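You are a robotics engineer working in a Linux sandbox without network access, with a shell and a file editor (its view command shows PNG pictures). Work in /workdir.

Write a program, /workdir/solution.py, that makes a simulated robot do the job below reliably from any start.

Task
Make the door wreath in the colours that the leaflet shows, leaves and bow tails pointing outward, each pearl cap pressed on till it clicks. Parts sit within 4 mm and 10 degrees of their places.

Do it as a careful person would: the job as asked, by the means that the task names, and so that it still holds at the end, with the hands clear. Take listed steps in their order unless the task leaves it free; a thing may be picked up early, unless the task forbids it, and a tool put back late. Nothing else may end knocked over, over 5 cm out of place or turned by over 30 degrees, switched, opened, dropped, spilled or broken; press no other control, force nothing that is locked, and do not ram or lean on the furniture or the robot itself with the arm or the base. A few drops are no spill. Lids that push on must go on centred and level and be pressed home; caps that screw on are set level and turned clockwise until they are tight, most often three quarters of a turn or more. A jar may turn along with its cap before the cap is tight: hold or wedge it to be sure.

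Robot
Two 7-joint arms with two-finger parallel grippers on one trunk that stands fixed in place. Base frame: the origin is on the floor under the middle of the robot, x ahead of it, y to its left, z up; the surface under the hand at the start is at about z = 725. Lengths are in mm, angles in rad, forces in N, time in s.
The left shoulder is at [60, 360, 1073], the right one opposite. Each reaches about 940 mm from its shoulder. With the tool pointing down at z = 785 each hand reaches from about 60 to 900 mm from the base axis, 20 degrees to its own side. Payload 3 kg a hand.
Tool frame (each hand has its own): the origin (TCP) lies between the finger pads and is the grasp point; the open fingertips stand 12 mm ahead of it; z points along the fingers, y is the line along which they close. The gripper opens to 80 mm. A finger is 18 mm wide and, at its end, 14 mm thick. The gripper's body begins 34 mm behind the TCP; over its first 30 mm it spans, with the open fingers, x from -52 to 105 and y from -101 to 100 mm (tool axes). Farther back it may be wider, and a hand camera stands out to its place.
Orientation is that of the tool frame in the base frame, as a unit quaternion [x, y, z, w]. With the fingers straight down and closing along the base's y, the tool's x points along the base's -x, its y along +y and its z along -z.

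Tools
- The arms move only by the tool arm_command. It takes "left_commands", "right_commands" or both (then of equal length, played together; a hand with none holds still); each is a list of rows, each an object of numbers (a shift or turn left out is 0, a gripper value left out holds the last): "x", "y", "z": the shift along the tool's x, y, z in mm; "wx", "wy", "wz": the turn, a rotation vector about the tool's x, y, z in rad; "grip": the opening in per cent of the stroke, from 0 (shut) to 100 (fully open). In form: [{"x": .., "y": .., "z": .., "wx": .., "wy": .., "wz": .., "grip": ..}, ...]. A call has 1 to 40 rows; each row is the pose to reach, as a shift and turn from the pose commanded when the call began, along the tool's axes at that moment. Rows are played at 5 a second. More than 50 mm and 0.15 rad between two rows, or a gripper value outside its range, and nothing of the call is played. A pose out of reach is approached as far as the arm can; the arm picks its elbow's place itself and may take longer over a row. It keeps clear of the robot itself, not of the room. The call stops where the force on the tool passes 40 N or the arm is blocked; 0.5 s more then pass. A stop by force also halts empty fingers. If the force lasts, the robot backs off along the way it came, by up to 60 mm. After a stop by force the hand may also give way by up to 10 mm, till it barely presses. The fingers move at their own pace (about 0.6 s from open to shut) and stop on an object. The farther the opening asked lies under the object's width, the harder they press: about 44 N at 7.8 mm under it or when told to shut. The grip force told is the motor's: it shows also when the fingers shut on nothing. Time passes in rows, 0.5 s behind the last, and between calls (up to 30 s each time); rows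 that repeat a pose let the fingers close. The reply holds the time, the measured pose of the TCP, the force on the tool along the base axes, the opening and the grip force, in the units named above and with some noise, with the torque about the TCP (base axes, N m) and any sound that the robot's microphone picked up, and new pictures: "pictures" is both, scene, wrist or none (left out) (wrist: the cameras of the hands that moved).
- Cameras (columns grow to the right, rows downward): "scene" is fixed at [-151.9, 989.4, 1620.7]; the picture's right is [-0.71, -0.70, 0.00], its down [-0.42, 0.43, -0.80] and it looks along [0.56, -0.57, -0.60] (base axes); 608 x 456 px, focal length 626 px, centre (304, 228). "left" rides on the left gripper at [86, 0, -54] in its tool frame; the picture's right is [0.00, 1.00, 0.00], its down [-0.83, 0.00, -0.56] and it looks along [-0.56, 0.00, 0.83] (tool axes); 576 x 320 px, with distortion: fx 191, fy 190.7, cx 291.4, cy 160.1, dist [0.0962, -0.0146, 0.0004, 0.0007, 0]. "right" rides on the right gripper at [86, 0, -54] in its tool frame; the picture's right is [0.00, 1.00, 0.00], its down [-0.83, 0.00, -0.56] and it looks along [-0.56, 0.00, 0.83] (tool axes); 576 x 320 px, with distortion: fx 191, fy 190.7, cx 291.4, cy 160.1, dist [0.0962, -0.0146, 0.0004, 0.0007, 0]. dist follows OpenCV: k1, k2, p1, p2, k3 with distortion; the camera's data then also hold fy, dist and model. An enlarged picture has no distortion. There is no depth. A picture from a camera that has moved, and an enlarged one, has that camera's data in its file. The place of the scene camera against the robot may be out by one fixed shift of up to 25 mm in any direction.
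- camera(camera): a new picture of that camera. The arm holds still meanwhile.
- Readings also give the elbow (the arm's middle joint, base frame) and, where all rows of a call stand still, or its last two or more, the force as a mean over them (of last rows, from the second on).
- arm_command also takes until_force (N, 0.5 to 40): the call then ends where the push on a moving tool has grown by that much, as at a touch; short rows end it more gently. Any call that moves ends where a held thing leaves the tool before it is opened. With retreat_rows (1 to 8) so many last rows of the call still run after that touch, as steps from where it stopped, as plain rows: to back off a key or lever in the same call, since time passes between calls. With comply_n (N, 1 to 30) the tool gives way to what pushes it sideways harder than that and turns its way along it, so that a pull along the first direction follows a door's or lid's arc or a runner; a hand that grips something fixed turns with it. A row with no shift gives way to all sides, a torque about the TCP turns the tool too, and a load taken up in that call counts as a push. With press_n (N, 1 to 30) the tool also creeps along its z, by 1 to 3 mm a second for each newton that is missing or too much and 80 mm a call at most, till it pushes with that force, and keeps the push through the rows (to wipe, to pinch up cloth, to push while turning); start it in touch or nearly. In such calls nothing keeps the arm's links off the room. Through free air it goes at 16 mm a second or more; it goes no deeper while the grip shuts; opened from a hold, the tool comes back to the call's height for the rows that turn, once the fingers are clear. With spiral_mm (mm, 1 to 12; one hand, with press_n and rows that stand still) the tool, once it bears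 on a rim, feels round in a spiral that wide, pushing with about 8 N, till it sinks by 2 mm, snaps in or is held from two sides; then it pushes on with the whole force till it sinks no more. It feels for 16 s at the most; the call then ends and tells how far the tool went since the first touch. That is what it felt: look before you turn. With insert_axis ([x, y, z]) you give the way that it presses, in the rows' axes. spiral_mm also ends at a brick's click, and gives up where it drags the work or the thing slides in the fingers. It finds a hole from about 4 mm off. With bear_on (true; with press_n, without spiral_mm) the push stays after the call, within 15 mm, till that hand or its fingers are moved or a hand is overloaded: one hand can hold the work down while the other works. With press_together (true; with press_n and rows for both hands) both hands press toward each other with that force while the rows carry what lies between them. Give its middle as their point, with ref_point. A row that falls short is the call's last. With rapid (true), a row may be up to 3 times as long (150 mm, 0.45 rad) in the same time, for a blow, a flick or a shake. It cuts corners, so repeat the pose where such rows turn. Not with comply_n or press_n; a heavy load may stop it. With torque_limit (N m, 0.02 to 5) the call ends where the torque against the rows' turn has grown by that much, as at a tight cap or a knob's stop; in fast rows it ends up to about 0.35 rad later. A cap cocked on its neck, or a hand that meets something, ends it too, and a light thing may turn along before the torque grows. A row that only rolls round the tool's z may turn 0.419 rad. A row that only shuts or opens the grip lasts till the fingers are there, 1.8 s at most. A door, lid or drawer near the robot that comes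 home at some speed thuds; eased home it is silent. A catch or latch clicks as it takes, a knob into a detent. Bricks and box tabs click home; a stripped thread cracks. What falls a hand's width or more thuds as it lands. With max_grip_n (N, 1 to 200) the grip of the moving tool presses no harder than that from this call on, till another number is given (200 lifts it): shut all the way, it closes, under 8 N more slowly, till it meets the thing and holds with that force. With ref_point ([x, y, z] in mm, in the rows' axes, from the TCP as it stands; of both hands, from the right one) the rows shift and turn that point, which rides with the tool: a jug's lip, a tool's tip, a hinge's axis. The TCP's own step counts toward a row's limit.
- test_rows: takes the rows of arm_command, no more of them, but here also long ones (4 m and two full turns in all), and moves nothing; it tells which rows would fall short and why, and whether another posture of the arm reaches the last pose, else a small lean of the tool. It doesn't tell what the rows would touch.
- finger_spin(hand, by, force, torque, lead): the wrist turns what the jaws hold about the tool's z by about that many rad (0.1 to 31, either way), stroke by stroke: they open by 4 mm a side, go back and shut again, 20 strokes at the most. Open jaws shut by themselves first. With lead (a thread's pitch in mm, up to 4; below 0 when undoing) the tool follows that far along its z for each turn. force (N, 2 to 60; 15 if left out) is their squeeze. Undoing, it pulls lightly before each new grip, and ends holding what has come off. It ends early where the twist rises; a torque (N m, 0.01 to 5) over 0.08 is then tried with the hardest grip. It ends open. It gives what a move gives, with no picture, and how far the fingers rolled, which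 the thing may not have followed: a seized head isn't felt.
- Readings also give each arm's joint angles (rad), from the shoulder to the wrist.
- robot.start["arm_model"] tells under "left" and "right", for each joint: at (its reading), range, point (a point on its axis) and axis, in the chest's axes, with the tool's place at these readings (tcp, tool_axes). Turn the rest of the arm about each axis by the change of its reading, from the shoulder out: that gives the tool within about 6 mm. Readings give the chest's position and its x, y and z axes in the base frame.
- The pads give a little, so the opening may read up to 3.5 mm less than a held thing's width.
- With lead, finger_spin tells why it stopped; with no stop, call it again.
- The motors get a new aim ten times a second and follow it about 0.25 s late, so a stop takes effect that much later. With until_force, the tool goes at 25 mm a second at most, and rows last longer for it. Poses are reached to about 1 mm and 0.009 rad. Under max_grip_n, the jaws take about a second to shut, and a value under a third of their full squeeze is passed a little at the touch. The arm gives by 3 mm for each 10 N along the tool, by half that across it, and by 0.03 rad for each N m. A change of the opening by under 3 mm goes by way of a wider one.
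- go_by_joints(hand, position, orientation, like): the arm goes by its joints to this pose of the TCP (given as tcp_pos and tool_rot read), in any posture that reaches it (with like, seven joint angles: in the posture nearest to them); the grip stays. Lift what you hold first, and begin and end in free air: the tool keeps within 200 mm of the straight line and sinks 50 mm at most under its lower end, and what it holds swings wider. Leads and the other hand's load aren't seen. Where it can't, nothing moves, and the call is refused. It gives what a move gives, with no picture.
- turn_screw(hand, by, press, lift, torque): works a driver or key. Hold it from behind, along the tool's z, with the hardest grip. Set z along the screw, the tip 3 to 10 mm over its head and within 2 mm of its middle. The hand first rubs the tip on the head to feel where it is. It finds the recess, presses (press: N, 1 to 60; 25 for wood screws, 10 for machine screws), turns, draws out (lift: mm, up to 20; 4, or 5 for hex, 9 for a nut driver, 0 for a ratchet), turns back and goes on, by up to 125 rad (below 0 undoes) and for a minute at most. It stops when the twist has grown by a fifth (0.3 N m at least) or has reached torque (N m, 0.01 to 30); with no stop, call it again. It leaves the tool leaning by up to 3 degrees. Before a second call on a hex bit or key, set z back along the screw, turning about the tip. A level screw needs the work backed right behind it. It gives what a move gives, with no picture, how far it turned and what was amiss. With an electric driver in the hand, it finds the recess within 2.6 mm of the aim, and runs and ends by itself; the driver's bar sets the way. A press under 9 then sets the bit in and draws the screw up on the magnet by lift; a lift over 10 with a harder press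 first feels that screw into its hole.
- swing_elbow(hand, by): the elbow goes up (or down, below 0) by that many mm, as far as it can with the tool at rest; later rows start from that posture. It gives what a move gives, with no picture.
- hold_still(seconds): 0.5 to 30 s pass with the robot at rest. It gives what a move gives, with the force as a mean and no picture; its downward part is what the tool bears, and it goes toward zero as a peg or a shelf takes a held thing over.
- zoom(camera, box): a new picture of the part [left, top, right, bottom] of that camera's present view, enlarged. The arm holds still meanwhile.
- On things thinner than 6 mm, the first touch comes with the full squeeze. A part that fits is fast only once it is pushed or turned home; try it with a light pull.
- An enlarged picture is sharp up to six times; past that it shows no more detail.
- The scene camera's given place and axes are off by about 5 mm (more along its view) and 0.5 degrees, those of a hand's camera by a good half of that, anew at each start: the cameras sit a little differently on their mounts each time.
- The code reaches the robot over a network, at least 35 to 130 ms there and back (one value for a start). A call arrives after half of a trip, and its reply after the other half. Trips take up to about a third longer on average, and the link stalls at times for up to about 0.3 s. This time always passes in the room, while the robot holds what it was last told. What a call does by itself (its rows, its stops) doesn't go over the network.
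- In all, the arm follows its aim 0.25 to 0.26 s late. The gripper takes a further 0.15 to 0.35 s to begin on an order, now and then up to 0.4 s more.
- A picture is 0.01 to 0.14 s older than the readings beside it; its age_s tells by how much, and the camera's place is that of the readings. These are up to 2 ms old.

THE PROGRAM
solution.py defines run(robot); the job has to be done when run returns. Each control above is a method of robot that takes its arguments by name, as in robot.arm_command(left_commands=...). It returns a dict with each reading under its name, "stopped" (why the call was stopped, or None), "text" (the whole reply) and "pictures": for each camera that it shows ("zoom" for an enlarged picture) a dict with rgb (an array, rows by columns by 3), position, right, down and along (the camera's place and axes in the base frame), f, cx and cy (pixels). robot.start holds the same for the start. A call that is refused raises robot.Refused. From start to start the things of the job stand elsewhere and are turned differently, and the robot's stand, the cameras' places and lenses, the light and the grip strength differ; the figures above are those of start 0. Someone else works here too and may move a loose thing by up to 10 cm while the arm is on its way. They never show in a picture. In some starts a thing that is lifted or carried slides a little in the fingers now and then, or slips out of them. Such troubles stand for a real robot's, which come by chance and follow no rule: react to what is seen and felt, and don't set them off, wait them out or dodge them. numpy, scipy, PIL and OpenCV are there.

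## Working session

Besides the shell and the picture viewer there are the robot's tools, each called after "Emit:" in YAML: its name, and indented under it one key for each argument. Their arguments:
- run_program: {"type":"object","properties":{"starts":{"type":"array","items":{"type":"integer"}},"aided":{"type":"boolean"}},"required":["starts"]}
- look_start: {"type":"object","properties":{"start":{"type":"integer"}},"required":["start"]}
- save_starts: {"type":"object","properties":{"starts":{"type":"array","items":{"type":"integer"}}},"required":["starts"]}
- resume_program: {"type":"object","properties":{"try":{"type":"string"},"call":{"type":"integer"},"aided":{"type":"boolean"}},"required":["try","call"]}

Start 0 reads:
clock: 0.0
left_tcp_pos: [600.6, 231.5, 1028.1]
left_tool_rot: [0.0, 1.0, 0.0, 0.0]
left_contact_force: [1.1, -0.2, -0.4]
left_moment: [0.0, 0.0, 0.0]
left_grip_width: 80.0
left_gripper_force: 0.0
left_joint angles: [0.157, 0.068, 0.079, 2.1, -0.007, 0.974, 0.239]
left_elbow: [159.0, 336.2, 1383.3]
right_tcp_pos: [500.4, -246.6, 973.1]
right_tool_rot: [0.0, 1.0, 0.0, 0.0]
right_contact_force: [0.5, 0.8, -0.1]
right_moment: [-0.01, 0.0, -0.01]
right_grip_width: 79.7
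right_gripper_force: 0.0
right_joint angles: [0.157, -0.134, 0.094, 2.503, 0.017, 0.773, 0.237]
right_elbow: [97.7, -345.8, 1396.0]
chest position: [-0.1, -0.1, 1072.9]
chest axes: [[1.0, 0.0004, 0.0], [-0.0004, 1.0, 0.0], [0.0, 0.0, 1.0]]
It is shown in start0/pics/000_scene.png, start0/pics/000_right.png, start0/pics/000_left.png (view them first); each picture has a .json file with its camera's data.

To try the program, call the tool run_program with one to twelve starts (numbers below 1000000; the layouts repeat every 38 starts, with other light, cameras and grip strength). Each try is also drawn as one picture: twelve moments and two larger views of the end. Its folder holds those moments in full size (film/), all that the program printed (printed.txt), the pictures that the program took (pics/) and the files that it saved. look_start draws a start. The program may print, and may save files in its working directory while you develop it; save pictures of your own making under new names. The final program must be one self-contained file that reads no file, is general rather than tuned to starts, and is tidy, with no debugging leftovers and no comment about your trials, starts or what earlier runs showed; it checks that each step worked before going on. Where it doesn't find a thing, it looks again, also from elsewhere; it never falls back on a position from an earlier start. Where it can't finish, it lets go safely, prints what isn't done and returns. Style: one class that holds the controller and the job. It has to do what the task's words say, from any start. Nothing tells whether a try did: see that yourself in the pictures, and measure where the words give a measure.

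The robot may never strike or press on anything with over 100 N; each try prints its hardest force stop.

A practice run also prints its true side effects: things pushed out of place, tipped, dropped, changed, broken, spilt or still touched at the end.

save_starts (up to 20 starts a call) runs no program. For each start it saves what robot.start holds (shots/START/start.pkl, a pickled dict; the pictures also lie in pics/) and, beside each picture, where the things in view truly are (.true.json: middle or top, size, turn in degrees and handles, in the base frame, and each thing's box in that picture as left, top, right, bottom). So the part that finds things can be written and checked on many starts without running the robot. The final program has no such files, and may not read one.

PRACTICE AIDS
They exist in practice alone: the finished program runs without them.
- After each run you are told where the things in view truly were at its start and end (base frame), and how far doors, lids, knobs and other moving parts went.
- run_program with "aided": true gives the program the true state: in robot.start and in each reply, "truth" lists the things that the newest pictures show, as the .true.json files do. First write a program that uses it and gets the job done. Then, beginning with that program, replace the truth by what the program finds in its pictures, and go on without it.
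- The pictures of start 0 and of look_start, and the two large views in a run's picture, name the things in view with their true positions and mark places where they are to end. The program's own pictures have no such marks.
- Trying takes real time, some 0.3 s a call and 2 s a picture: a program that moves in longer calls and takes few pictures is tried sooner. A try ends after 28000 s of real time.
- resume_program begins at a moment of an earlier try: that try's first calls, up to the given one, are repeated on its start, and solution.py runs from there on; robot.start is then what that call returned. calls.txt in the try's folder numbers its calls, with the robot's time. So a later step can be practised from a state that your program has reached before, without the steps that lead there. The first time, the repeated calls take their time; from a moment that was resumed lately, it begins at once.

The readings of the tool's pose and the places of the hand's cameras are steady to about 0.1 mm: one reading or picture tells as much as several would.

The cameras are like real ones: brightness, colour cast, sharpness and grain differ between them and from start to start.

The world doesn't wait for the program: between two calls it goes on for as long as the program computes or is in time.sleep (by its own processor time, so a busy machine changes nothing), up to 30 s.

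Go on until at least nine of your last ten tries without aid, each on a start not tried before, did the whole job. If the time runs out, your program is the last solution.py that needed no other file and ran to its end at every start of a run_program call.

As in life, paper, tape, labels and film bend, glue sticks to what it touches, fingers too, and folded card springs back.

```bash
cd /workdir; ls -laR . | head -50; for f in start0/pics/*.json; do echo $f; cat $f; echo; done
```

```text
.:
total 16
drwxr-xr-x  4 agent agent 4096 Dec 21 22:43 .
drwxr-xr-x 22 root  root  4096 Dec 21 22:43 ..
drwxr-xr-x  2 agent agent 4096 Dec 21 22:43 pics
drwxr-xr-x  3 agent agent 4096 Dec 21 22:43 start0

./pics:
total 8
drwxr-xr-x 2 agent agent 4096 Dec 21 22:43 .
drwxr-xr-x 4 agent agent 4096 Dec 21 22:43 ..

./start0:
total 12
drwxr-xr-x 3 agent agent 4096 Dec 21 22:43 .
drwxr-xr-x 4 agent agent 4096 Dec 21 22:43 ..
drwxr-xr-x 2 agent agent 4096 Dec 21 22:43 pics

./start0/pics:
total 904
drwxr-xr-x 2 agent agent   4096 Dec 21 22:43 .
drwxr-xr-x 3 agent agent   4096 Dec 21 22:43 ..
-rw-r--r-- 1 agent agent    273 Jan  1  1970 000_left.json
-rw-r--r-- 1 agent agent 247488 Jan  1  1970 000_left.png
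-rw-r--r-- 1 agent agent    272 Jan  1  1970 000_right.json
-rw-r--r-- 1 agent agent 247895 Jan  1  1970 000_right.png
-rw-r--r-- 1 agent agent    198 Jan  1  1970 000_scene.json
-rw-r--r-- 1 agent agent 404873 Jan  1  1970 000_scene.png
start0/pics/000_left.json
{"position": [515.4, 231.4, 1082.8], "right": [0.0002, 1.0, -0.0001], "down": [0.8269, -0.0001, 0.5624], "along": [0.5624, -0.0002, -0.8269], "f": 191.0, "cx": 291.4, "cy": 160.1, "fy": 190.7, "dist": [0.0962, -0.0146, 0.0004, 0.0007, 0], "model": "radial", "age_s": 0.025}
start0/pics/000_right.json
{"position": [414.7, -248.0, 1027.1], "right": [0.0001, 1.0, 0.0002], "down": [0.8266, -0.0002, 0.5627], "along": [0.5627, 0.0002, -0.8266], "f": 191.0, "cx": 291.4, "cy": 160.1, "fy": 190.7, "dist": [0.0962, -0.0146, 0.0004, 0.0007, 0], "model": "radial", "age_s": 0.022}
start0/pics/000_scene.json
{"position": [-151.9, 989.4, 1620.7], "right": [-0.7146, -0.6995, 0.0], "down": [-0.4176, 0.4266, -0.8023], "along": [0.5612, -0.5733, -0.5969], "f": 626.4, "cx": 304.0, "cy": 228.0, "age_s": 0.114}
```

View /workdir/start0/pics/000_scene.png

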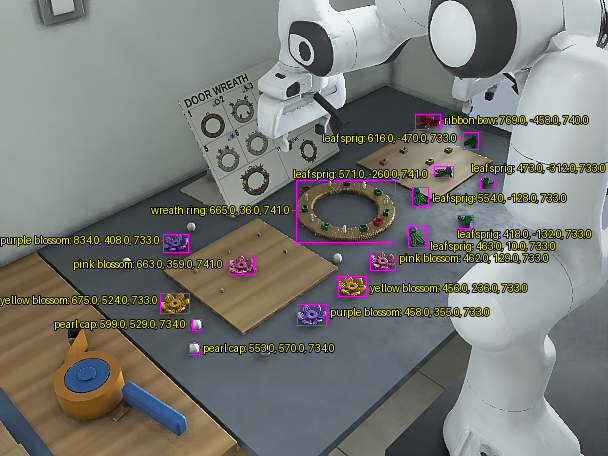

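View /workdir/start0/pics/000_right.png

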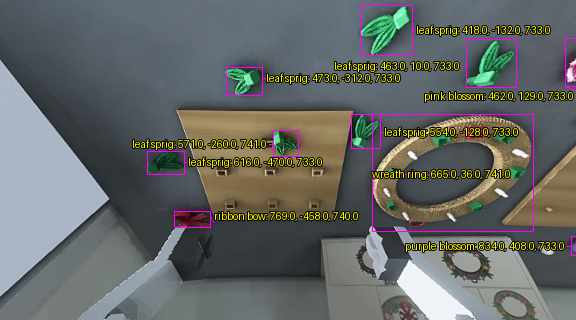

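View /workdir/start0/pics/000_left.png

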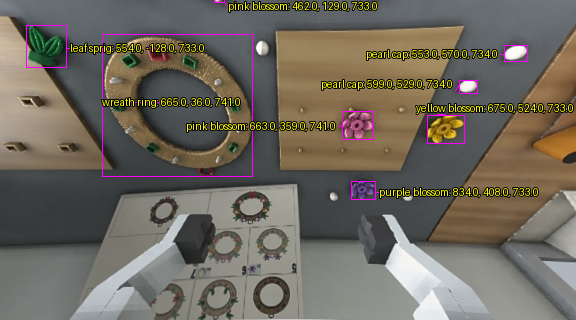

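Emit:
save_starts:
  starts: [0,1,2,3,4,5,6,7,8,9,10,11,12,13,14,15,16,17,18,19]

```text
shots/0: start.pkl, pics/000_scene.true.json, pics/000_right.true.json, pics/000_left.true.json
shots/1: start.pkl, pics/000_scene.true.json, pics/000_right.true.json, pics/000_left.true.json
shots/2: start.pkl, pics/000_scene.true.json, pics/000_right.true.json, pics/000_left.true.json
shots/3: start.pkl, pics/000_scene.true.json, pics/000_right.true.json, pics/000_left.true.json
shots/4: start.pkl, pics/000_scene.true.json, pics/000_right.true.json, pics/000_left.true.json
shots/5: start.pkl, pics/000_scene.true.json, pics/000_right.true.json, pics/000_left.true.json
shots/6: start.pkl, pics/000_scene.true.json, pics/000_right.true.json, pics/000_left.true.json
shots/7: start.pkl, pics/000_scene.true.json, pics/000_right.true.json, pics/000_left.true.json
shots/8: start.pkl, pics/000_scene.true.json, pics/000_right.true.json, pics/000_left.true.json
shots/9: start.pkl, pics/000_scene.true.json, pics/000_right.true.json, pics/000_left.true.json
shots/10: start.pkl, pics/000_scene.true.json, pics/000_right.true.json, pics/000_left.true.json
shots/11: start.pkl, pics/000_scene.true.json, pics/000_right.true.json, pics/000_left.true.json
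shots/12: start.pkl, pics/000_scene.true.json, pics/000_right.true.json, pics/000_left.true.json
shots/13: start.pkl, pics/000_scene.true.json, pics/000_right.true.json, pics/000_left.true.json
shots/14: start.pkl, pics/000_scene.true.json, pics/000_right.true.json, pics/000_left.true.json
shots/15: start.pkl, pics/000_scene.true.json, pics/000_right.true.json, pics/000_left.true.json
shots/16: start.pkl, pics/000_scene.true.json, pics/000_right.true.json, pics/000_left.true.json
shots/17: start.pkl, pics/000_scene.true.json, pics/000_right.true.json, pics/000_left.true.json
shots/18: start.pkl, pics/000_scene.true.json, pics/000_right.true.json, pics/000_left.true.json
shots/19: start.pkl, pics/000_scene.true.json, pics/000_right.true.json, pics/000_left.true.json
```

```bash
cd /workdir; nproc; free -g; python3 -V; python3 -c "import cv2, numpy, scipy, PIL; print(cv2.__version__, numpy.__version__, scipy.__version__, PIL.__version__)"; pip list 2>/dev/null
```

```text
2
               total        used        free      shared  buff/cache   available
Mem:               3           0           3           0           0           3
Swap:              0           0           0
Python 3.13.15
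4.12.0 2.3.5 1.16.1 12.3.0
```

```bash
cd /workdir; ls shots/0 shots/0/pics; cat shots/0/pics/000_scene.true.json; echo; cat shots/0/pics/000_left.true.json; python3 -c "
import pickle
s=pickle.load(open('shots/0/start.pkl','rb'))
for k,v in s.items():
    if k=='pictures':
        for c,p in v.items(): print(c,{a:(b if a!='rgb' else b.shape) for a,b in p.items()})
    else: print(k,':',v)
"
```

```text
shots/0:
pics
start.pkl

shots/0/pics:
000_left.json
000_left.png
000_left.true.json
000_right.json
000_right.png
000_right.true.json
000_scene.json
000_scene.png
000_scene.true.json
{"time_s": 0.0, "things": [{"name": "wreath ring", "centre": [665.0, 36.0, 741.0], "size": [241.0, 268.0, 32.0], "yaw": -89.0, "tilt": 0, "foot_top_z": [725.0, 756.0], "box": [296, 180, 395, 242]}, {"name": "pink blossom", "centre": [663.0, 359.0, 741.0], "size": [58.0, 53.0, 16.0], "yaw": 85.0, "tilt": 0, "foot_top_z": [733.0, 749.0], "box": [229, 255, 254, 274]}, {"name": "leaf sprig", "centre": [554.0, -128.0, 733.0], "size": [37.0, 49.0, 30.0], "yaw": 66.0, "tilt": 23, "foot_top_z": [709.0, 756.0], "box": [412, 187, 428, 206]}, {"name": "yellow blossom", "centre": [456.0, 236.0, 733.0], "size": [58.0, 53.0, 16.0], "yaw": 31.0, "tilt": 0, "foot_top_z": [725.0, 741.0], "box": [338, 276, 366, 296]}, {"name": "leaf sprig", "centre": [571.0, -260.0, 741.0], "size": [37.0, 49.0, 30.0], "yaw": -62.0, "tilt": 23, "foot_top_z": [717.0, 764.0], "box": [434, 166, 453, 177]}, {"name": "purple blossom", "centre": [458.0, 355.0, 733.0], "size": [58.0, 53.0, 16.0], "yaw": 108.0, "tilt": 0, "foot_top_z": [725.0, 741.0], "box": [297, 304, 326, 325]}, {"name": "leaf sprig", "centre": [418.0, -132.0, 733.0], "size": [37.0, 49.0, 30.0], "yaw": -138.0, "tilt": 23, "foot_top_z": [709.0, 756.0], "box": [457,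 215, 473, 228]}, {"name": "purple blossom", "centre": [834.0, 408.0, 733.0], "size": [58.0, 53.0, 16.0], "yaw": -173.0, "tilt": 0, "foot_top_z": [725.0, 741.0], "box": [163, 234, 188, 252]}, {"name": "leaf sprig", "centre": [463.0, 10.0, 733.0], "size": [37.0, 49.0, 30.0], "yaw": 64.0, "tilt": 23, "foot_top_z": [709.0, 756.0], "box": [408, 226, 426, 247]}, {"name": "yellow blossom", "centre": [675.0, 524.0, 733.0], "size": [58.0, 53.0, 16.0], "yaw": -4.0, "tilt": 0, "foot_top_z": [725.0, 741.0], "box": [160, 293, 189, 313]}, {"name": "leaf sprig", "centre": [473.0, -312.0, 733.0], "size": [37.0, 49.0, 30.0], "yaw": -161.0, "tilt": 23, "foot_top_z": [709.0, 756.0], "box": [480, 177, 494, 189]}, {"name": "pink blossom", "centre": [462.0, 129.0, 733.0], "size": [58.0, 53.0, 16.0], "yaw": 78.0, "tilt": 0, "foot_top_z": [725.0, 741.0], "box": [370, 251, 395, 270]}, {"name": "leaf sprig", "centre": [616.0, -470.0, 733.0], "size": [37.0, 49.0, 30.0], "yaw": 6.0, "tilt": 23, "foot_top_z": [709.0, 756.0], "box": [463, 132, 478, 149]}, {"name": "ribbon bow", "centre": [769.0, -458.0, 740.0], "size": [62.0, 59.0, 30.0], "yaw": -179.0, "tilt": 0, "foot_top_z": [725.0, 755.0], "box": [415, 114, 440, 129]}, {"name": "pearl cap", "centre": [553.0, 570.0, 734.0], "size": [19.0, 19.0, 18.0], "yaw": -44.0, "tilt": 0, "foot_top_z": [725.0, 743.0], "box": [189, 343, 199, 354]}, {"name": "pearl cap", "centre": [599.0, 529.0, 734.0], "size": [19.0, 19.0, 18.0], "yaw": 24.0, "tilt": 0, "foot_top_z": [725.0, 743.0], "box": [192, 319, 201, 330]}]}
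{"time_s": 0.0, "things": [{"name": "wreath ring", "centre": [665.0, 36.0, 741.0], "size": [241.0, 268.0, 32.0], "yaw": -89.0, "tilt": 0, "foot_top_z": [725.0, 756.0], "box": [102, 34, 252, 176]}, {"name": "pink blossom", "centre": [663.0, 359.0, 741.0], "size": [58.0, 53.0, 16.0], "yaw": 85.0, "tilt": 0, "foot_top_z": [733.0, 749.0], "box": [342, 111, 373, 139]}, {"name": "leaf sprig", "centre": [554.0, -128.0, 733.0], "size": [37.0, 49.0, 30.0], "yaw": 66.0, "tilt": 23, "foot_top_z": [709.0, 756.0], "box": [26, 25, 66, 67]}, {"name": "yellow blossom", "centre": [456.0, 236.0, 733.0], "size": [58.0, 53.0, 16.0], "yaw": 31.0, "tilt": 0, "foot_top_z": [725.0, 741.0]}, {"name": "leaf sprig", "centre": [571.0, -260.0, 741.0], "size": [37.0, 49.0, 30.0], "yaw": -62.0, "tilt": 23, "foot_top_z": [717.0, 764.0]}, {"name": "purple blossom", "centre": [458.0, 355.0, 733.0], "size": [58.0, 53.0, 16.0], "yaw": 108.0, "tilt": 0, "foot_top_z": [725.0, 741.0]}, {"name": "leaf sprig", "centre": [418.0, -132.0, 733.0], "size": [37.0, 49.0, 30.0], "yaw": -138.0, "tilt": 23, "foot_top_z": [709.0, 756.0]}, {"name": "purple blossom", "centre": [834.0, 408.0, 733.0], "size": [58.0, 53.0, 16.0], "yaw": -173.0, "tilt": 0, "foot_top_z": [725.0, 741.0], "box": [351, 181, 375, 199]}, {"name": "leaf sprig", "centre": [463.0, 10.0, 733.0], "size": [37.0, 49.0, 30.0], "yaw": 64.0, "tilt": 23, "foot_top_z": [709.0, 756.0]}, {"name": "yellow blossom", "centre": [675.0, 524.0, 733.0], "size": [58.0, 53.0, 16.0], "yaw": -4.0, "tilt": 0, "foot_top_z": [725.0, 741.0], "box": [427, 115, 464, 143]}, {"name": "leaf sprig", "centre": [473.0, -312.0, 733.0], "size": [37.0, 49.0, 30.0], "yaw": -161.0, "tilt": 23, "foot_top_z": [709.0, 756.0]}, {"name": "pink blossom", "centre": [462.0, 129.0, 733.0], "size": [58.0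, 53.0, 16.0], "yaw": 78.0, "tilt": 0, "foot_top_z": [725.0, 741.0], "box": [214, -2, 224, 2]}, {"name": "leaf sprig", "centre": [616.0, -470.0, 733.0], "size": [37.0, 49.0, 30.0], "yaw": 6.0, "tilt": 23, "foot_top_z": [709.0, 756.0]}, {"name": "ribbon bow", "centre": [769.0, -458.0, 740.0], "size": [62.0, 59.0, 30.0], "yaw": -179.0, "tilt": 0, "foot_top_z": [725.0, 755.0]}, {"name": "pearl cap", "centre": [553.0, 570.0, 734.0], "size": [19.0, 19.0, 18.0], "yaw": -44.0, "tilt": 0, "foot_top_z": [725.0, 743.0], "box": [504, 45, 527, 61]}, {"name": "pearl cap", "centre": [599.0, 529.0, 734.0], "size": [19.0, 19.0, 18.0], "yaw": 24.0, "tilt": 0, "foot_top_z": [725.0, 743.0], "box": [459, 80, 477, 93]}]}stopped : None
text : clock: 0.0
left_tcp_pos: [600.6, 231.5, 1028.1]
left_tool_rot: [0.0, 1.0, 0.0, 0.0]
left_contact_force: [1.1, -0.2, -0.4]
left_moment: [0.0, 0.0, 0.0]
left_grip_width: 80.0
left_gripper_force: 0.0
left_joint angles: [0.157, 0.068, 0.079, 2.1, -0.007, 0.974, 0.239]
left_elbow: [159.0, 336.2, 1383.3]
right_tcp_pos: [500.4, -246.6, 973.1]
right_tool_rot: [0.0, 1.0, 0.0, 0.0]
right_contact_force: [0.5, 0.8, -0.1]
right_moment: [-0.01, 0.0, -0.01]
right_grip_width: 79.7
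right_gripper_force: 0.0
right_joint angles: [0.157, -0.134, 0.094, 2.503, 0.017, 0.773, 0.237]
right_elbow: [97.7, -345.8, 1396.0]
chest position: [-0.1, -0.1, 1072.9]
chest axes: [[1.0, 0.0004, 0.0], [-0.0004, 1.0, 0.0], [0.0, 0.0, 1.0]]
clock : 0.0
left_tcp_pos : [600.6, 231.5, 1028.1]
left_tool_rot : [0.0, 1.0, 0.0, 0.0]
left_contact_force : [1.1, -0.2, -0.4]
left_moment : [0.0, 0.0, 0.0]
left_grip_width : 80.0
left_gripper_force : 0.0
left_joint angles : [0.157, 0.068, 0.079, 2.1, -0.007, 0.974, 0.239]
left_elbow : [159.0, 336.2, 1383.3]
right_tcp_pos : [500.4, -246.6, 973.1]
right_tool_rot : [0.0, 1.0, 0.0, 0.0]
right_contact_force : [0.5, 0.8, -0.1]
right_moment : [-0.01, 0.0, -0.01]
right_grip_width : 79.7
right_gripper_force : 0.0
right_joint angles : [0.157, -0.134, 0.094, 2.503, 0.017, 0.773, 0.237]
right_elbow : [97.7, -345.8, 1396.0]
chest position : [-0.1, -0.1, 1072.9]
chest axes : [[1.0, 0.0004, 0.0], [-0.0004, 1.0, 0.0], [0.0, 0.0, 1.0]]
scene {'position': array([-151.9,  989.4, 1620.7]), 'right': array([-0.7146, -0.6995,  0.    ]), 'down': array([-0.4176,  0.4266, -0.8023]), 'along': array([ 0.5612, -0.5733, -0.5969]), 'f': 626.4, 'cx': 304.0, 'cy': 228.0, 'age_s': 0.114, 'rgb': (456, 608, 3)}
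right {'position': array([ 414.7, -248. , 1027.1]), 'right': array([1.e-04, 1.e+00, 2.e-04]), 'down': array([ 8.266e-01, -2.000e-04,  5.627e-01]), 'along': array([ 5.627e-01,  2.000e-04, -8.266e-01]), 'f': 191.0, 'cx': 291.4, 'cy': 160.1, 'fy': 190.7, 'dist': array([ 0.0962, -0.0146,  0.0004,  0.0007,  0.    ]), 'model': 'radial', 'age_s': 0.022, 'rgb': (320, 576, 3)}
left {'position': array([ 515.4,  231.4, 1082.8]), 'right': array([ 2.e-04,  1.e+00, -1.e-04]), 'down': array([ 8.269e-01, -1.000e-04,  5.624e-01]), 'along': array([ 5.624e-01, -2.000e-04, -8.269e-01]), 'f': 191.0, 'cx': 291.4, 'cy': 160.1, 'fy': 190.7, 'dist': array([ 0.0962, -0.0146,  0.0004,  0.0007,  0.    ]), 'model': 'radial', 'age_s': 0.025, 'rgb': (320, 576, 3)}
arm_model : {'left': {'at': [0.15708, 0.06842, 0.07802, 2.09911, -0.00646, 0.97442, 0.23894], 'range': [[-2.86234, 2.86234], [-1.72788, 1.72788], [-2.86234, 2.86234], [0.10472, 3.03687], [-2.86234, 2.86234], [-0.57596, 3.12414], [-3.64774, 2.07694]], 'point': [[60.0, 360.0, 0.0], [60.0, 360.0, 0.0], [81.3, 356.6, 315.3], [161.4, 337.4, 309.6], [515.2, 251.9, 162.2], [515.2, 251.9, 162.2], [600.7, 231.1, 55.2]], 'axis': [[0.0, 0.0, -1.0], [0.1565, 0.9877, 0.0], [-0.0675, 0.0107, -0.9977], [0.2328, 0.9725, -0.0053], [-0.8039, 0.1955, 0.5617], [0.2363, 0.9717, 0.0], [0.0001, 0.0, 1.0]], 'slides': [False, False, False, False, False, False, False], 'tcp': [600.7, 231.1, -44.8], 'tool_axes': [[-1.0, -0.0004, 0.0001], [-0.0004, 1.0, 0.0], [-0.0001, 0.0, -1.0]]}, 'right': {'at': [0.15673, -0.13509, 0.09512, 2.50245, 0.01833, 0.7737, 0.23736], 'range': [[-2.86234, 2.86234], [-1.72788, 1.72788], [-2.86234, 2.86234], [0.10472, 3.03687], [-2.86234, 2.86234], [-0.57596, 3.12414], [-3.64774, 2.07694]], 'point': [[60.0, -360.0, 0.0], [60.0, -360.0, 0.0], [18.0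, -366.6, 313.1], [97.1, -346.2, 324.2], [414.9, -267.6, 107.1], [414.9, -267.6, 107.1], [500.4, -246.9, 0.1]], 'axis': [[0.0, 0.0, 1.0], [-0.1561, 0.9877, 0.0], [-0.133, -0.021, 0.9909], [-0.2483, 0.9686, -0.0128], [0.6791, 0.1647, -0.7153], [-0.2357, 0.9718, 0.0], [0.0, 0.0, -1.0]], 'slides': [False, False, False, False, False, False, False], 'tcp': [500.4, -246.9, -99.9], 'tool_axes': [[-1.0, -0.0004, 0.0], [-0.0004, 1.0, 0.0], [0.0, 0.0, -1.0]]}}
```

```bash
cd /workdir; mkdir -p dev; cat > dev/mont.py <<'E'
import sys
from PIL import Image
def mont(files,out,cols,scale=1):
    ims=[Image.open(f).convert('RGB') for f in files]
    ims=[i.resize((int(i.width*scale),int(i.height*scale)),Image.LANCZOS) for i in ims]
    w=max(i.width for i in ims);h=max(i.height for i in ims)
    rows=(len(ims)+cols-1)//cols
    M=Image.new('RGB',(w*cols,h*rows))
    for k,i in enumerate(ims): M.paste(i,((k%cols)*w,(k//cols)*h))
    M.save(out)
if __name__=='__main__':
    mont(sys.argv[4:],sys.argv[1],int(sys.argv[2]),float(sys.argv[3]))
E
python3 dev/mont.py dev/m1.png 3 1 shots/{0,1,2,3,4,5,6,7,8}/pics/000_scene.png; python3 dev/mont.py dev/m2.png 3 1 shots/{9,10,11,12,13,14,15,16,17}/pics/000_scene.png
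```

```text
(no output)
```

View /workdir/dev/m1.png

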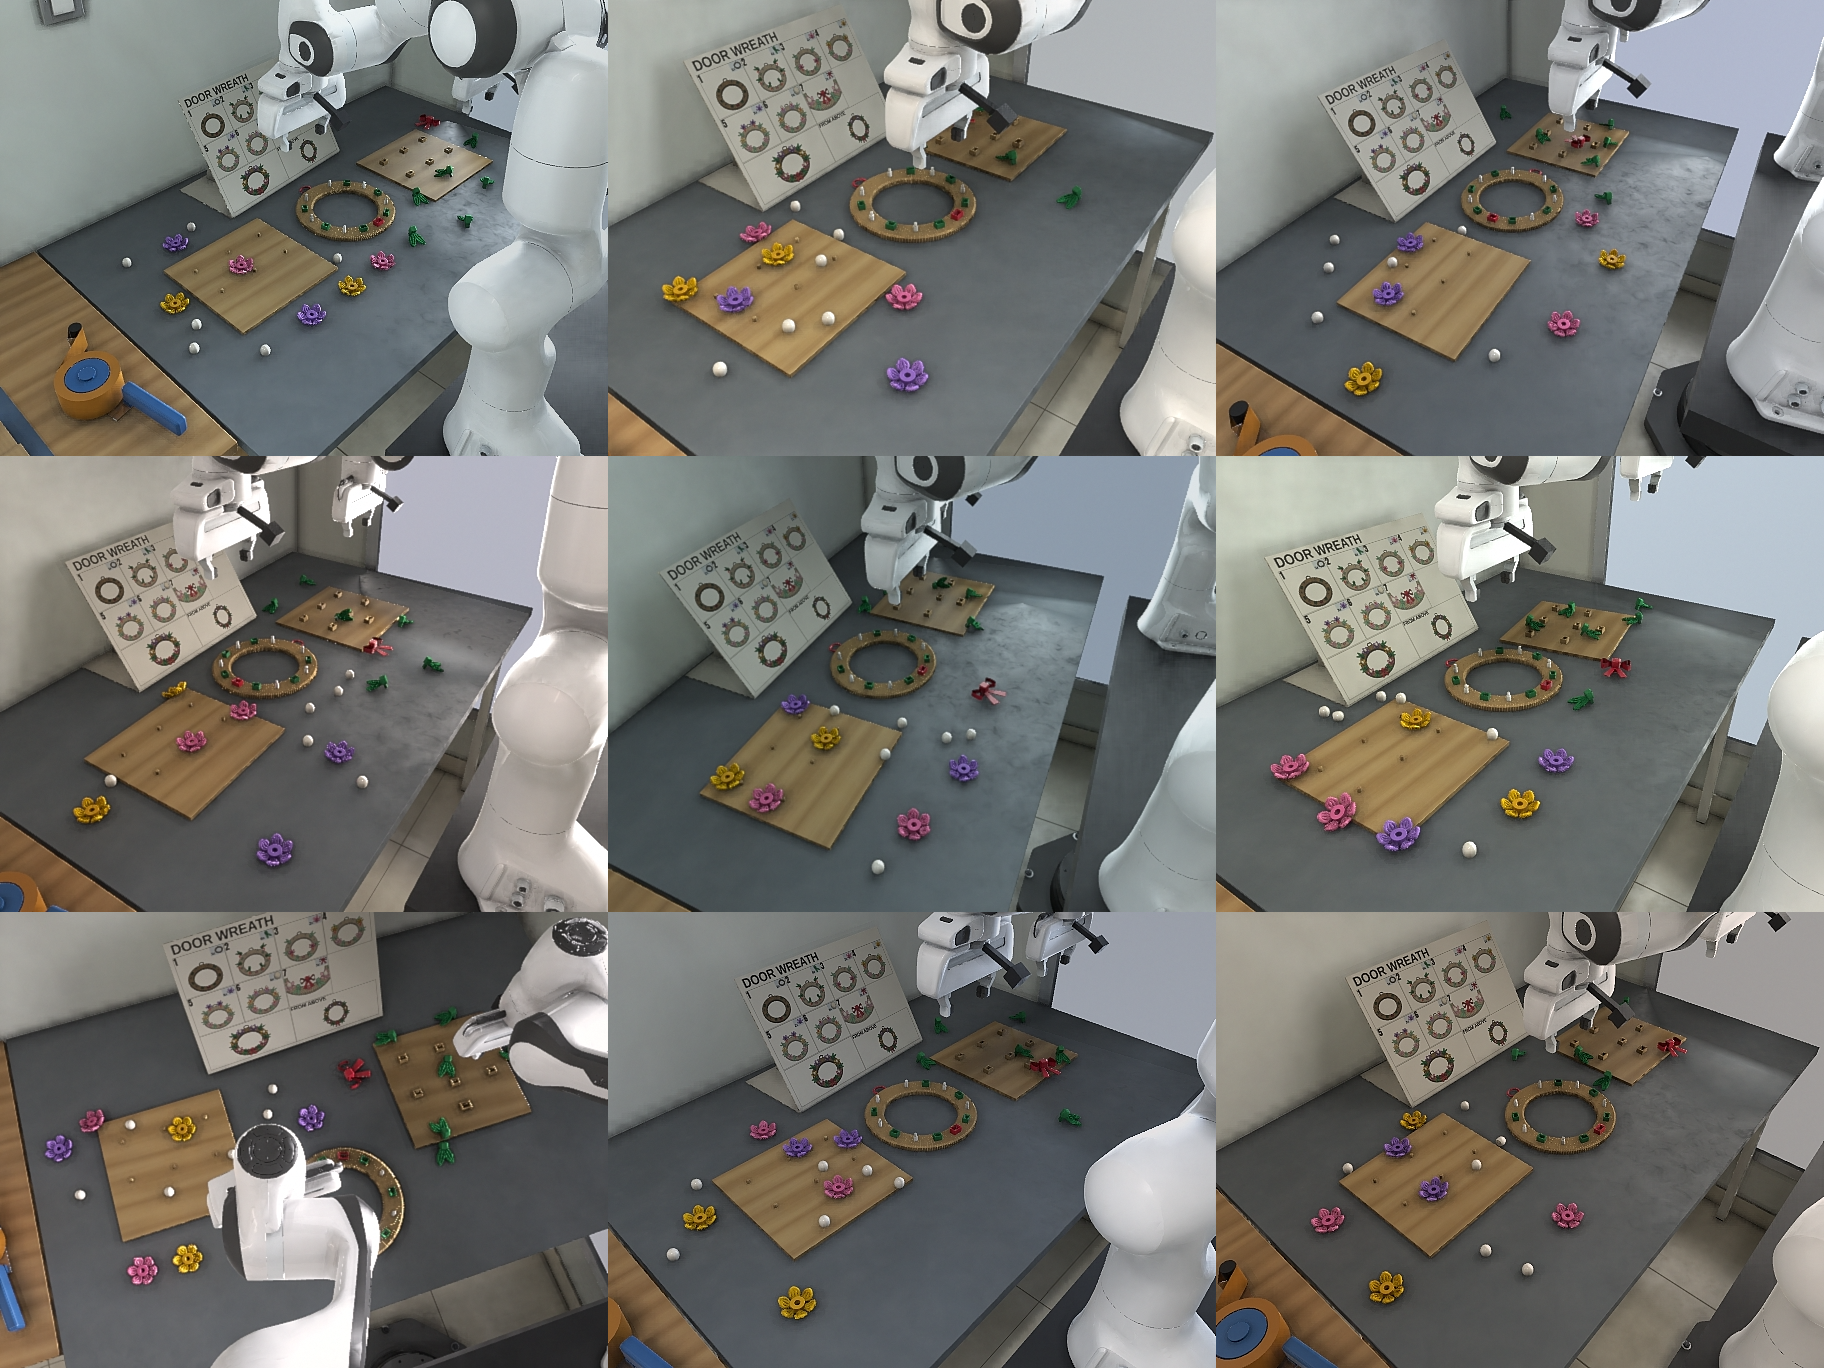

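View /workdir/dev/m2.png

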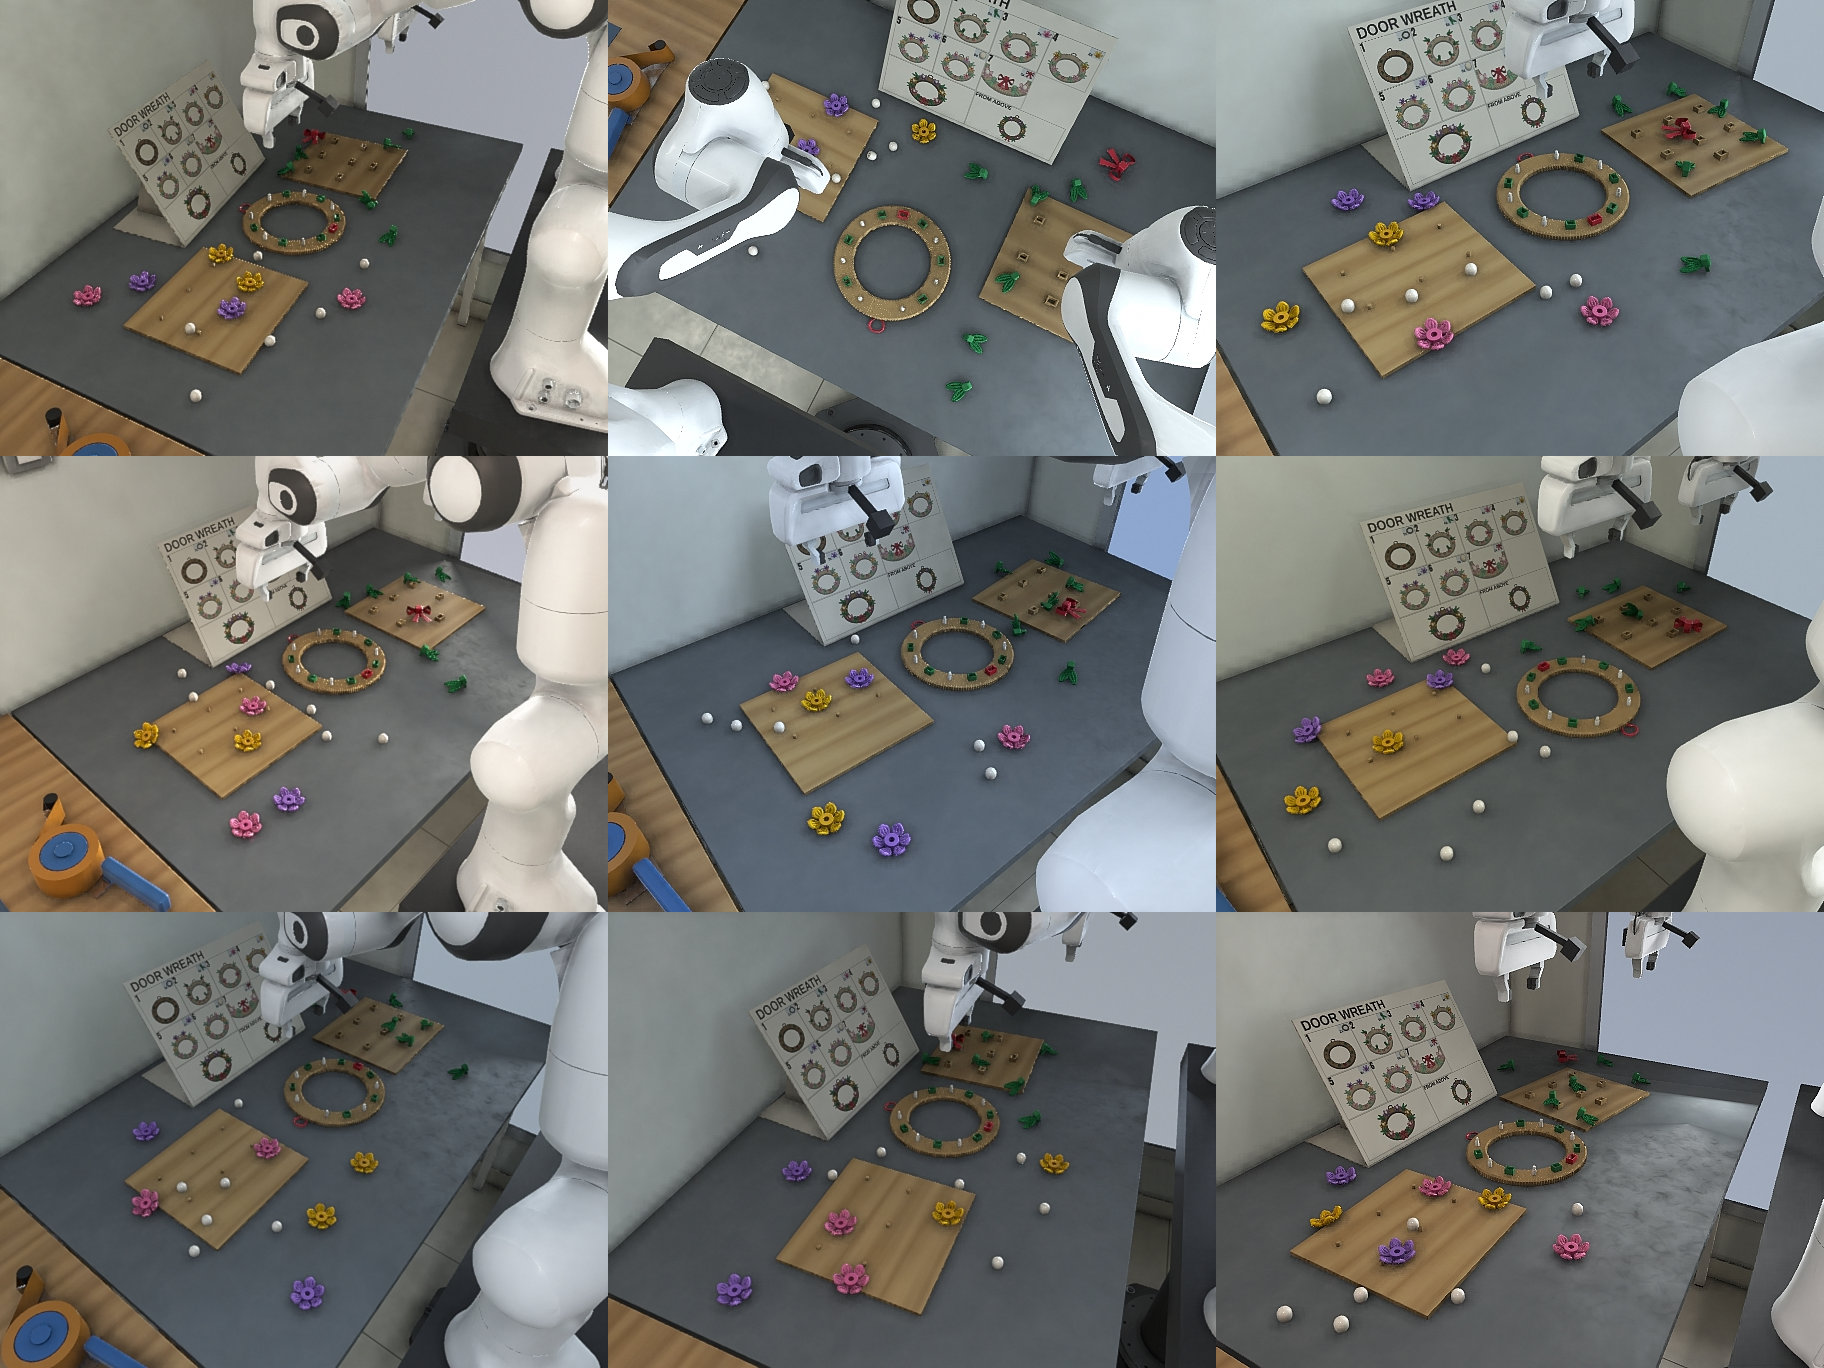

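Emit:
save_starts:
  starts: [20,21,22,23,24,25,26,27,28,29,30,31,32,33,34,35,36,37,38,39]

```text
shots/20: start.pkl, pics/000_scene.true.json, pics/000_right.true.json, pics/000_left.true.json
shots/21: start.pkl, pics/000_scene.true.json, pics/000_right.true.json, pics/000_left.true.json
shots/22: start.pkl, pics/000_scene.true.json, pics/000_right.true.json, pics/000_left.true.json
shots/23: start.pkl, pics/000_scene.true.json, pics/000_right.true.json, pics/000_left.true.json
shots/24: start.pkl, pics/000_scene.true.json, pics/000_right.true.json, pics/000_left.true.json
shots/25: start.pkl, pics/000_scene.true.json, pics/000_right.true.json, pics/000_left.true.json
shots/26: start.pkl, pics/000_scene.true.json, pics/000_right.true.json, pics/000_left.true.json
shots/27: start.pkl, pics/000_scene.true.json, pics/000_right.true.json, pics/000_left.true.json
shots/28: start.pkl, pics/000_scene.true.json, pics/000_right.true.json, pics/000_left.true.json
shots/29: start.pkl, pics/000_scene.true.json, pics/000_right.true.json, pics/000_left.true.json
shots/30: start.pkl, pics/000_scene.true.json, pics/000_right.true.json, pics/000_left.true.json
shots/31: start.pkl, pics/000_scene.true.json, pics/000_right.true.json, pics/000_left.true.json
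shots/32: start.pkl, pics/000_scene.true.json, pics/000_right.true.json, pics/000_left.true.json
shots/33: start.pkl, pics/000_scene.true.json, pics/000_right.true.json, pics/000_left.true.json
shots/34: start.pkl, pics/000_scene.true.json, pics/000_right.true.json, pics/000_left.true.json
shots/35: start.pkl, pics/000_scene.true.json, pics/000_right.true.json, pics/000_left.true.json
shots/36: start.pkl, pics/000_scene.true.json, pics/000_right.true.json, pics/000_left.true.json
shots/37: start.pkl, pics/000_scene.true.json, pics/000_right.true.json, pics/000_left.true.json
shots/38: start.pkl, pics/000_scene.true.json, pics/000_right.true.json, pics/000_left.true.json
shots/39: start.pkl, pics/000_scene.true.json, pics/000_right.true.json, pics/000_left.true.json
```

```bash
cd /workdir; cat > solution.py <<'E'
import numpy as np
def run(robot):
    print(robot.start.get('truth'))
    for box in ([680-608,20,270,210],[90,30,190,110],[170,20,270,100],[110,100,210,180],[170,70,270,150],[230,155,370,255]):
        r=robot.zoom(camera='scene',box=box)
        print(r['text'], {k:(v if k!='rgb' else v.shape) for k,v in r['pictures']['zoom'].items()})
E
```

```text
(no output)
```

Emit:
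run_program:
  starts: [1]
  aided: true

```text
start 1: the program ran to its end; ended at 0 s after 6 calls; force stops 0; side effects: none; picture: runs/003_start1/film.png
truly, at the start (base frame, mm): wreath ring middle [643.0, 135.0, 741.0], turned -90.0 degrees; pink blossom middle [482.0, 364.0, 733.0], turned 39.0 degrees; leaf sprig middle [795.0, -118.0, 736.0], turned -115.0 degrees; yellow blossom middle [714.0, 409.0, 741.0], turned 80.0 degrees; leaf sprig middle [388.0, -51.0, 733.0], turned -22.0 degrees; purple blossom middle [385.0, 489.0, 733.0], turned -156.0 degrees; leaf sprig middle [882.0, -287.0, 733.0], turned -10.0 degrees; purple blossom middle [686.0, 527.0, 741.0], turned 93.0 degrees; leaf sprig middle [559.0, -112.0, 741.0], turned -114.0 degrees; yellow blossom middle [775.0, 561.0, 741.0], turned -30.0 degrees; leaf sprig middle [753.0, -47.0, 737.0], turned 149.0 degrees; pink blossom middle [796.0, 382.0, 735.0], turned 110.0 degrees; leaf sprig middle [717.0, -279.0, 746.0], turned -83.0 degrees; ribbon bow middle [731.0, -200.0, 748.0], turned -36.0 degrees; pearl cap middle [580.0, 519.0, 742.0], turned -54.0 degrees; pearl cap middle [543.0, 473.0, 742.0], turned 20.0 degrees
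truly, at the end (base frame, mm): wreath ring middle [643.0, 135.0, 741.0], turned -90.0 degrees; pink blossom middle [482.0, 364.0, 733.0], turned 39.0 degrees; leaf sprig middle [795.0, -118.0, 736.0], turned -115.0 degrees; yellow blossom middle [714.0, 409.0, 741.0], turned 80.0 degrees; leaf sprig middle [388.0, -51.0, 733.0], turned -22.0 degrees; purple blossom middle [385.0, 489.0, 733.0], turned -156.0 degrees; leaf sprig middle [882.0, -287.0, 733.0], turned -10.0 degrees; purple blossom middle [686.0, 527.0, 741.0], turned 93.0 degrees; leaf sprig middle [559.0, -112.0, 741.0], turned -114.0 degrees; yellow blossom middle [775.0, 561.0, 741.0], turned -30.0 degrees; leaf sprig middle [753.0, -47.0, 737.0], turned 149.0 degrees; pink blossom middle [796.0, 382.0, 735.0], turned 110.0 degrees; leaf sprig middle [717.0, -279.0, 746.0], turned -83.0 degrees; ribbon bow middle [731.0, -200.0, 748.0], turned -36.0 degrees; pearl cap middle [580.0, 519.0, 742.0], turned -54.0 degrees; pearl cap middle [543.0, 473.0, 742.0], turned 20.0 degrees
m', 'centre': [796.0, 382.0, 735.0], 'size': [58.0, 53.0, 16.0], 'yaw': 110.0, 'tilt': 12, 'foot_top_z': [721.0, 750.0]}, {'name': 'leaf sprig', 'centre': [717.0, -279.0, 746.0], 'size': [37.0, 49.0, 30.0], 'yaw': -83.0, 'tilt': 6, 'foot_top_z': [728.0, 764.0]}, {'name': 'ribbon bow', 'centre': [731.0, -200.0, 748.0], 'size': [62.0, 59.0, 30.0], 'yaw': -36.0, 'tilt': 0, 'foot_top_z': [733.0, 763.0]}, {'name': 'pearl cap', 'centre': [580.0, 519.0, 742.0], 'size': [19.0, 19.0, 18.0], 'yaw': -54.0, 'tilt': 0, 'foot_top_z': [733.0, 751.0]}, {'name': 'pearl cap', 'centre': [543.0, 473.0, 742.0], 'size': [19.0, 19.0, 18.0], 'yaw': 20.0, 'tilt': 0, 'foot_top_z': [733.0, 751.0]}]
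2.40 times; it has an f, cx and cy of its own {'position': array([  38.6,  953.4, 1415.7]), 'right': array([-0.812 , -0.5836,  0.    ]), 'down': array([-0.3389,  0.4716, -0.8141]), 'along': array([ 0.4751, -0.6611, -0.5807]), 'f': 1503.4, 'cx': 623.2, 'cy': 499.2, 'age_s': 0.09, 'rgb': (456, 608, 3)}
5.70 times; it has an f, cx and cy of its own {'position': array([  38.6,  953.4, 1415.7]), 'right': array([-0.812 , -0.5836,  0.    ]), 'down': array([-0.3389,  0.4716, -0.8141]), 'along': array([ 0.4751, -0.6611, -0.5807]), 'f': 3570.6, 'cx': 1238.8, 'cy': 1128.6, 'age_s': 0.063, 'rgb': (456, 608, 3)}
5.70 times; it has an f, cx and cy of its own {'position': array([  38.6,  953.4, 1415.7]), 'right': array([-0.812 , -0.5836,  0.    ]), 'down': array([-0.3389,  0.4716, -0.8141]), 'along': array([ 0.4751, -0.6611, -0.5807]), 'f': 3570.6, 'cx': 782.8, 'cy': 1185.6, 'age_s': 0.08, 'rgb': (456, 608, 3)}
5.70 times; it has an f, cx and cy of its own {'position': array([  38.6,  953.4, 1415.7]), 'right': array([-0.812 , -0.5836,  0.    ]), 'down': array([-0.3389,  0.4716, -0.8141]), 'along': array([ 0.4751, -0.6611, -0.5807]), 'f': 3570.6, 'cx': 1124.8, 'cy': 729.6, 'age_s': 0.063, 'rgb': (456, 608, 3)}
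5.70 times; it has an f, cx and cy of its own {'position': array([  38.6,  953.4, 1415.7]), 'right': array([-0.812 , -0.5836,  0.    ]), 'down': array([-0.3389,  0.4716, -0.8141]), 'along': array([ 0.4751, -0.6611, -0.5807]), 'f': 3570.6, 'cx': 782.8, 'cy': 900.6, 'age_s': 0.09, 'rgb': (456, 608, 3)}
4.34 times; it has an f, cx and cy of its own {'position': array([  38.6,  953.4, 1415.7]), 'right': array([-0.812 , -0.5836,  0.    ]), 'down': array([-0.3389,  0.4716, -0.8141]), 'along': array([ 0.4751, -0.6611, -0.5807]), 'f': 2720.5, 'cx': 321.4, 'cy': 327.9, 'age_s': 0.073, 'rgb': (456, 608, 3)}
```

```bash
cd /workdir; ls -R runs/003_start1 | head -50; cat runs/003_start1/calls.txt; python3 dev/mont.py dev/m1.png 3 1 runs/003_start1/pics/*zoom*.png
```

```text
runs/003_start1:
calls.txt
film
film.png
pics
printed.txt
solution.py

runs/003_start1/film:
00_0s.png
01_0s.png
02_0s.png
03_0s.png
04_0s.png
05_0s.png
06_0s.png
07_0s.png
08_0s.png
09_0s.png
10_0s.png
11_0s.png

runs/003_start1/pics:
000_left.json
000_left.png
000_right.json
000_right.png
000_scene.json
000_scene.png
001_zoom.json
001_zoom.png
002_zoom.json
002_zoom.png
003_zoom.json
003_zoom.png
004_zoom.json
004_zoom.png
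005_zoom.json
005_zoom.png
006_zoom.json
006_zoom.png
1 0.1 s zoom
2 0.1 s zoom
3 0.1 s zoom
4 0.2 s zoom
5 0.3 s zoom
6 0.3 s zoom
```

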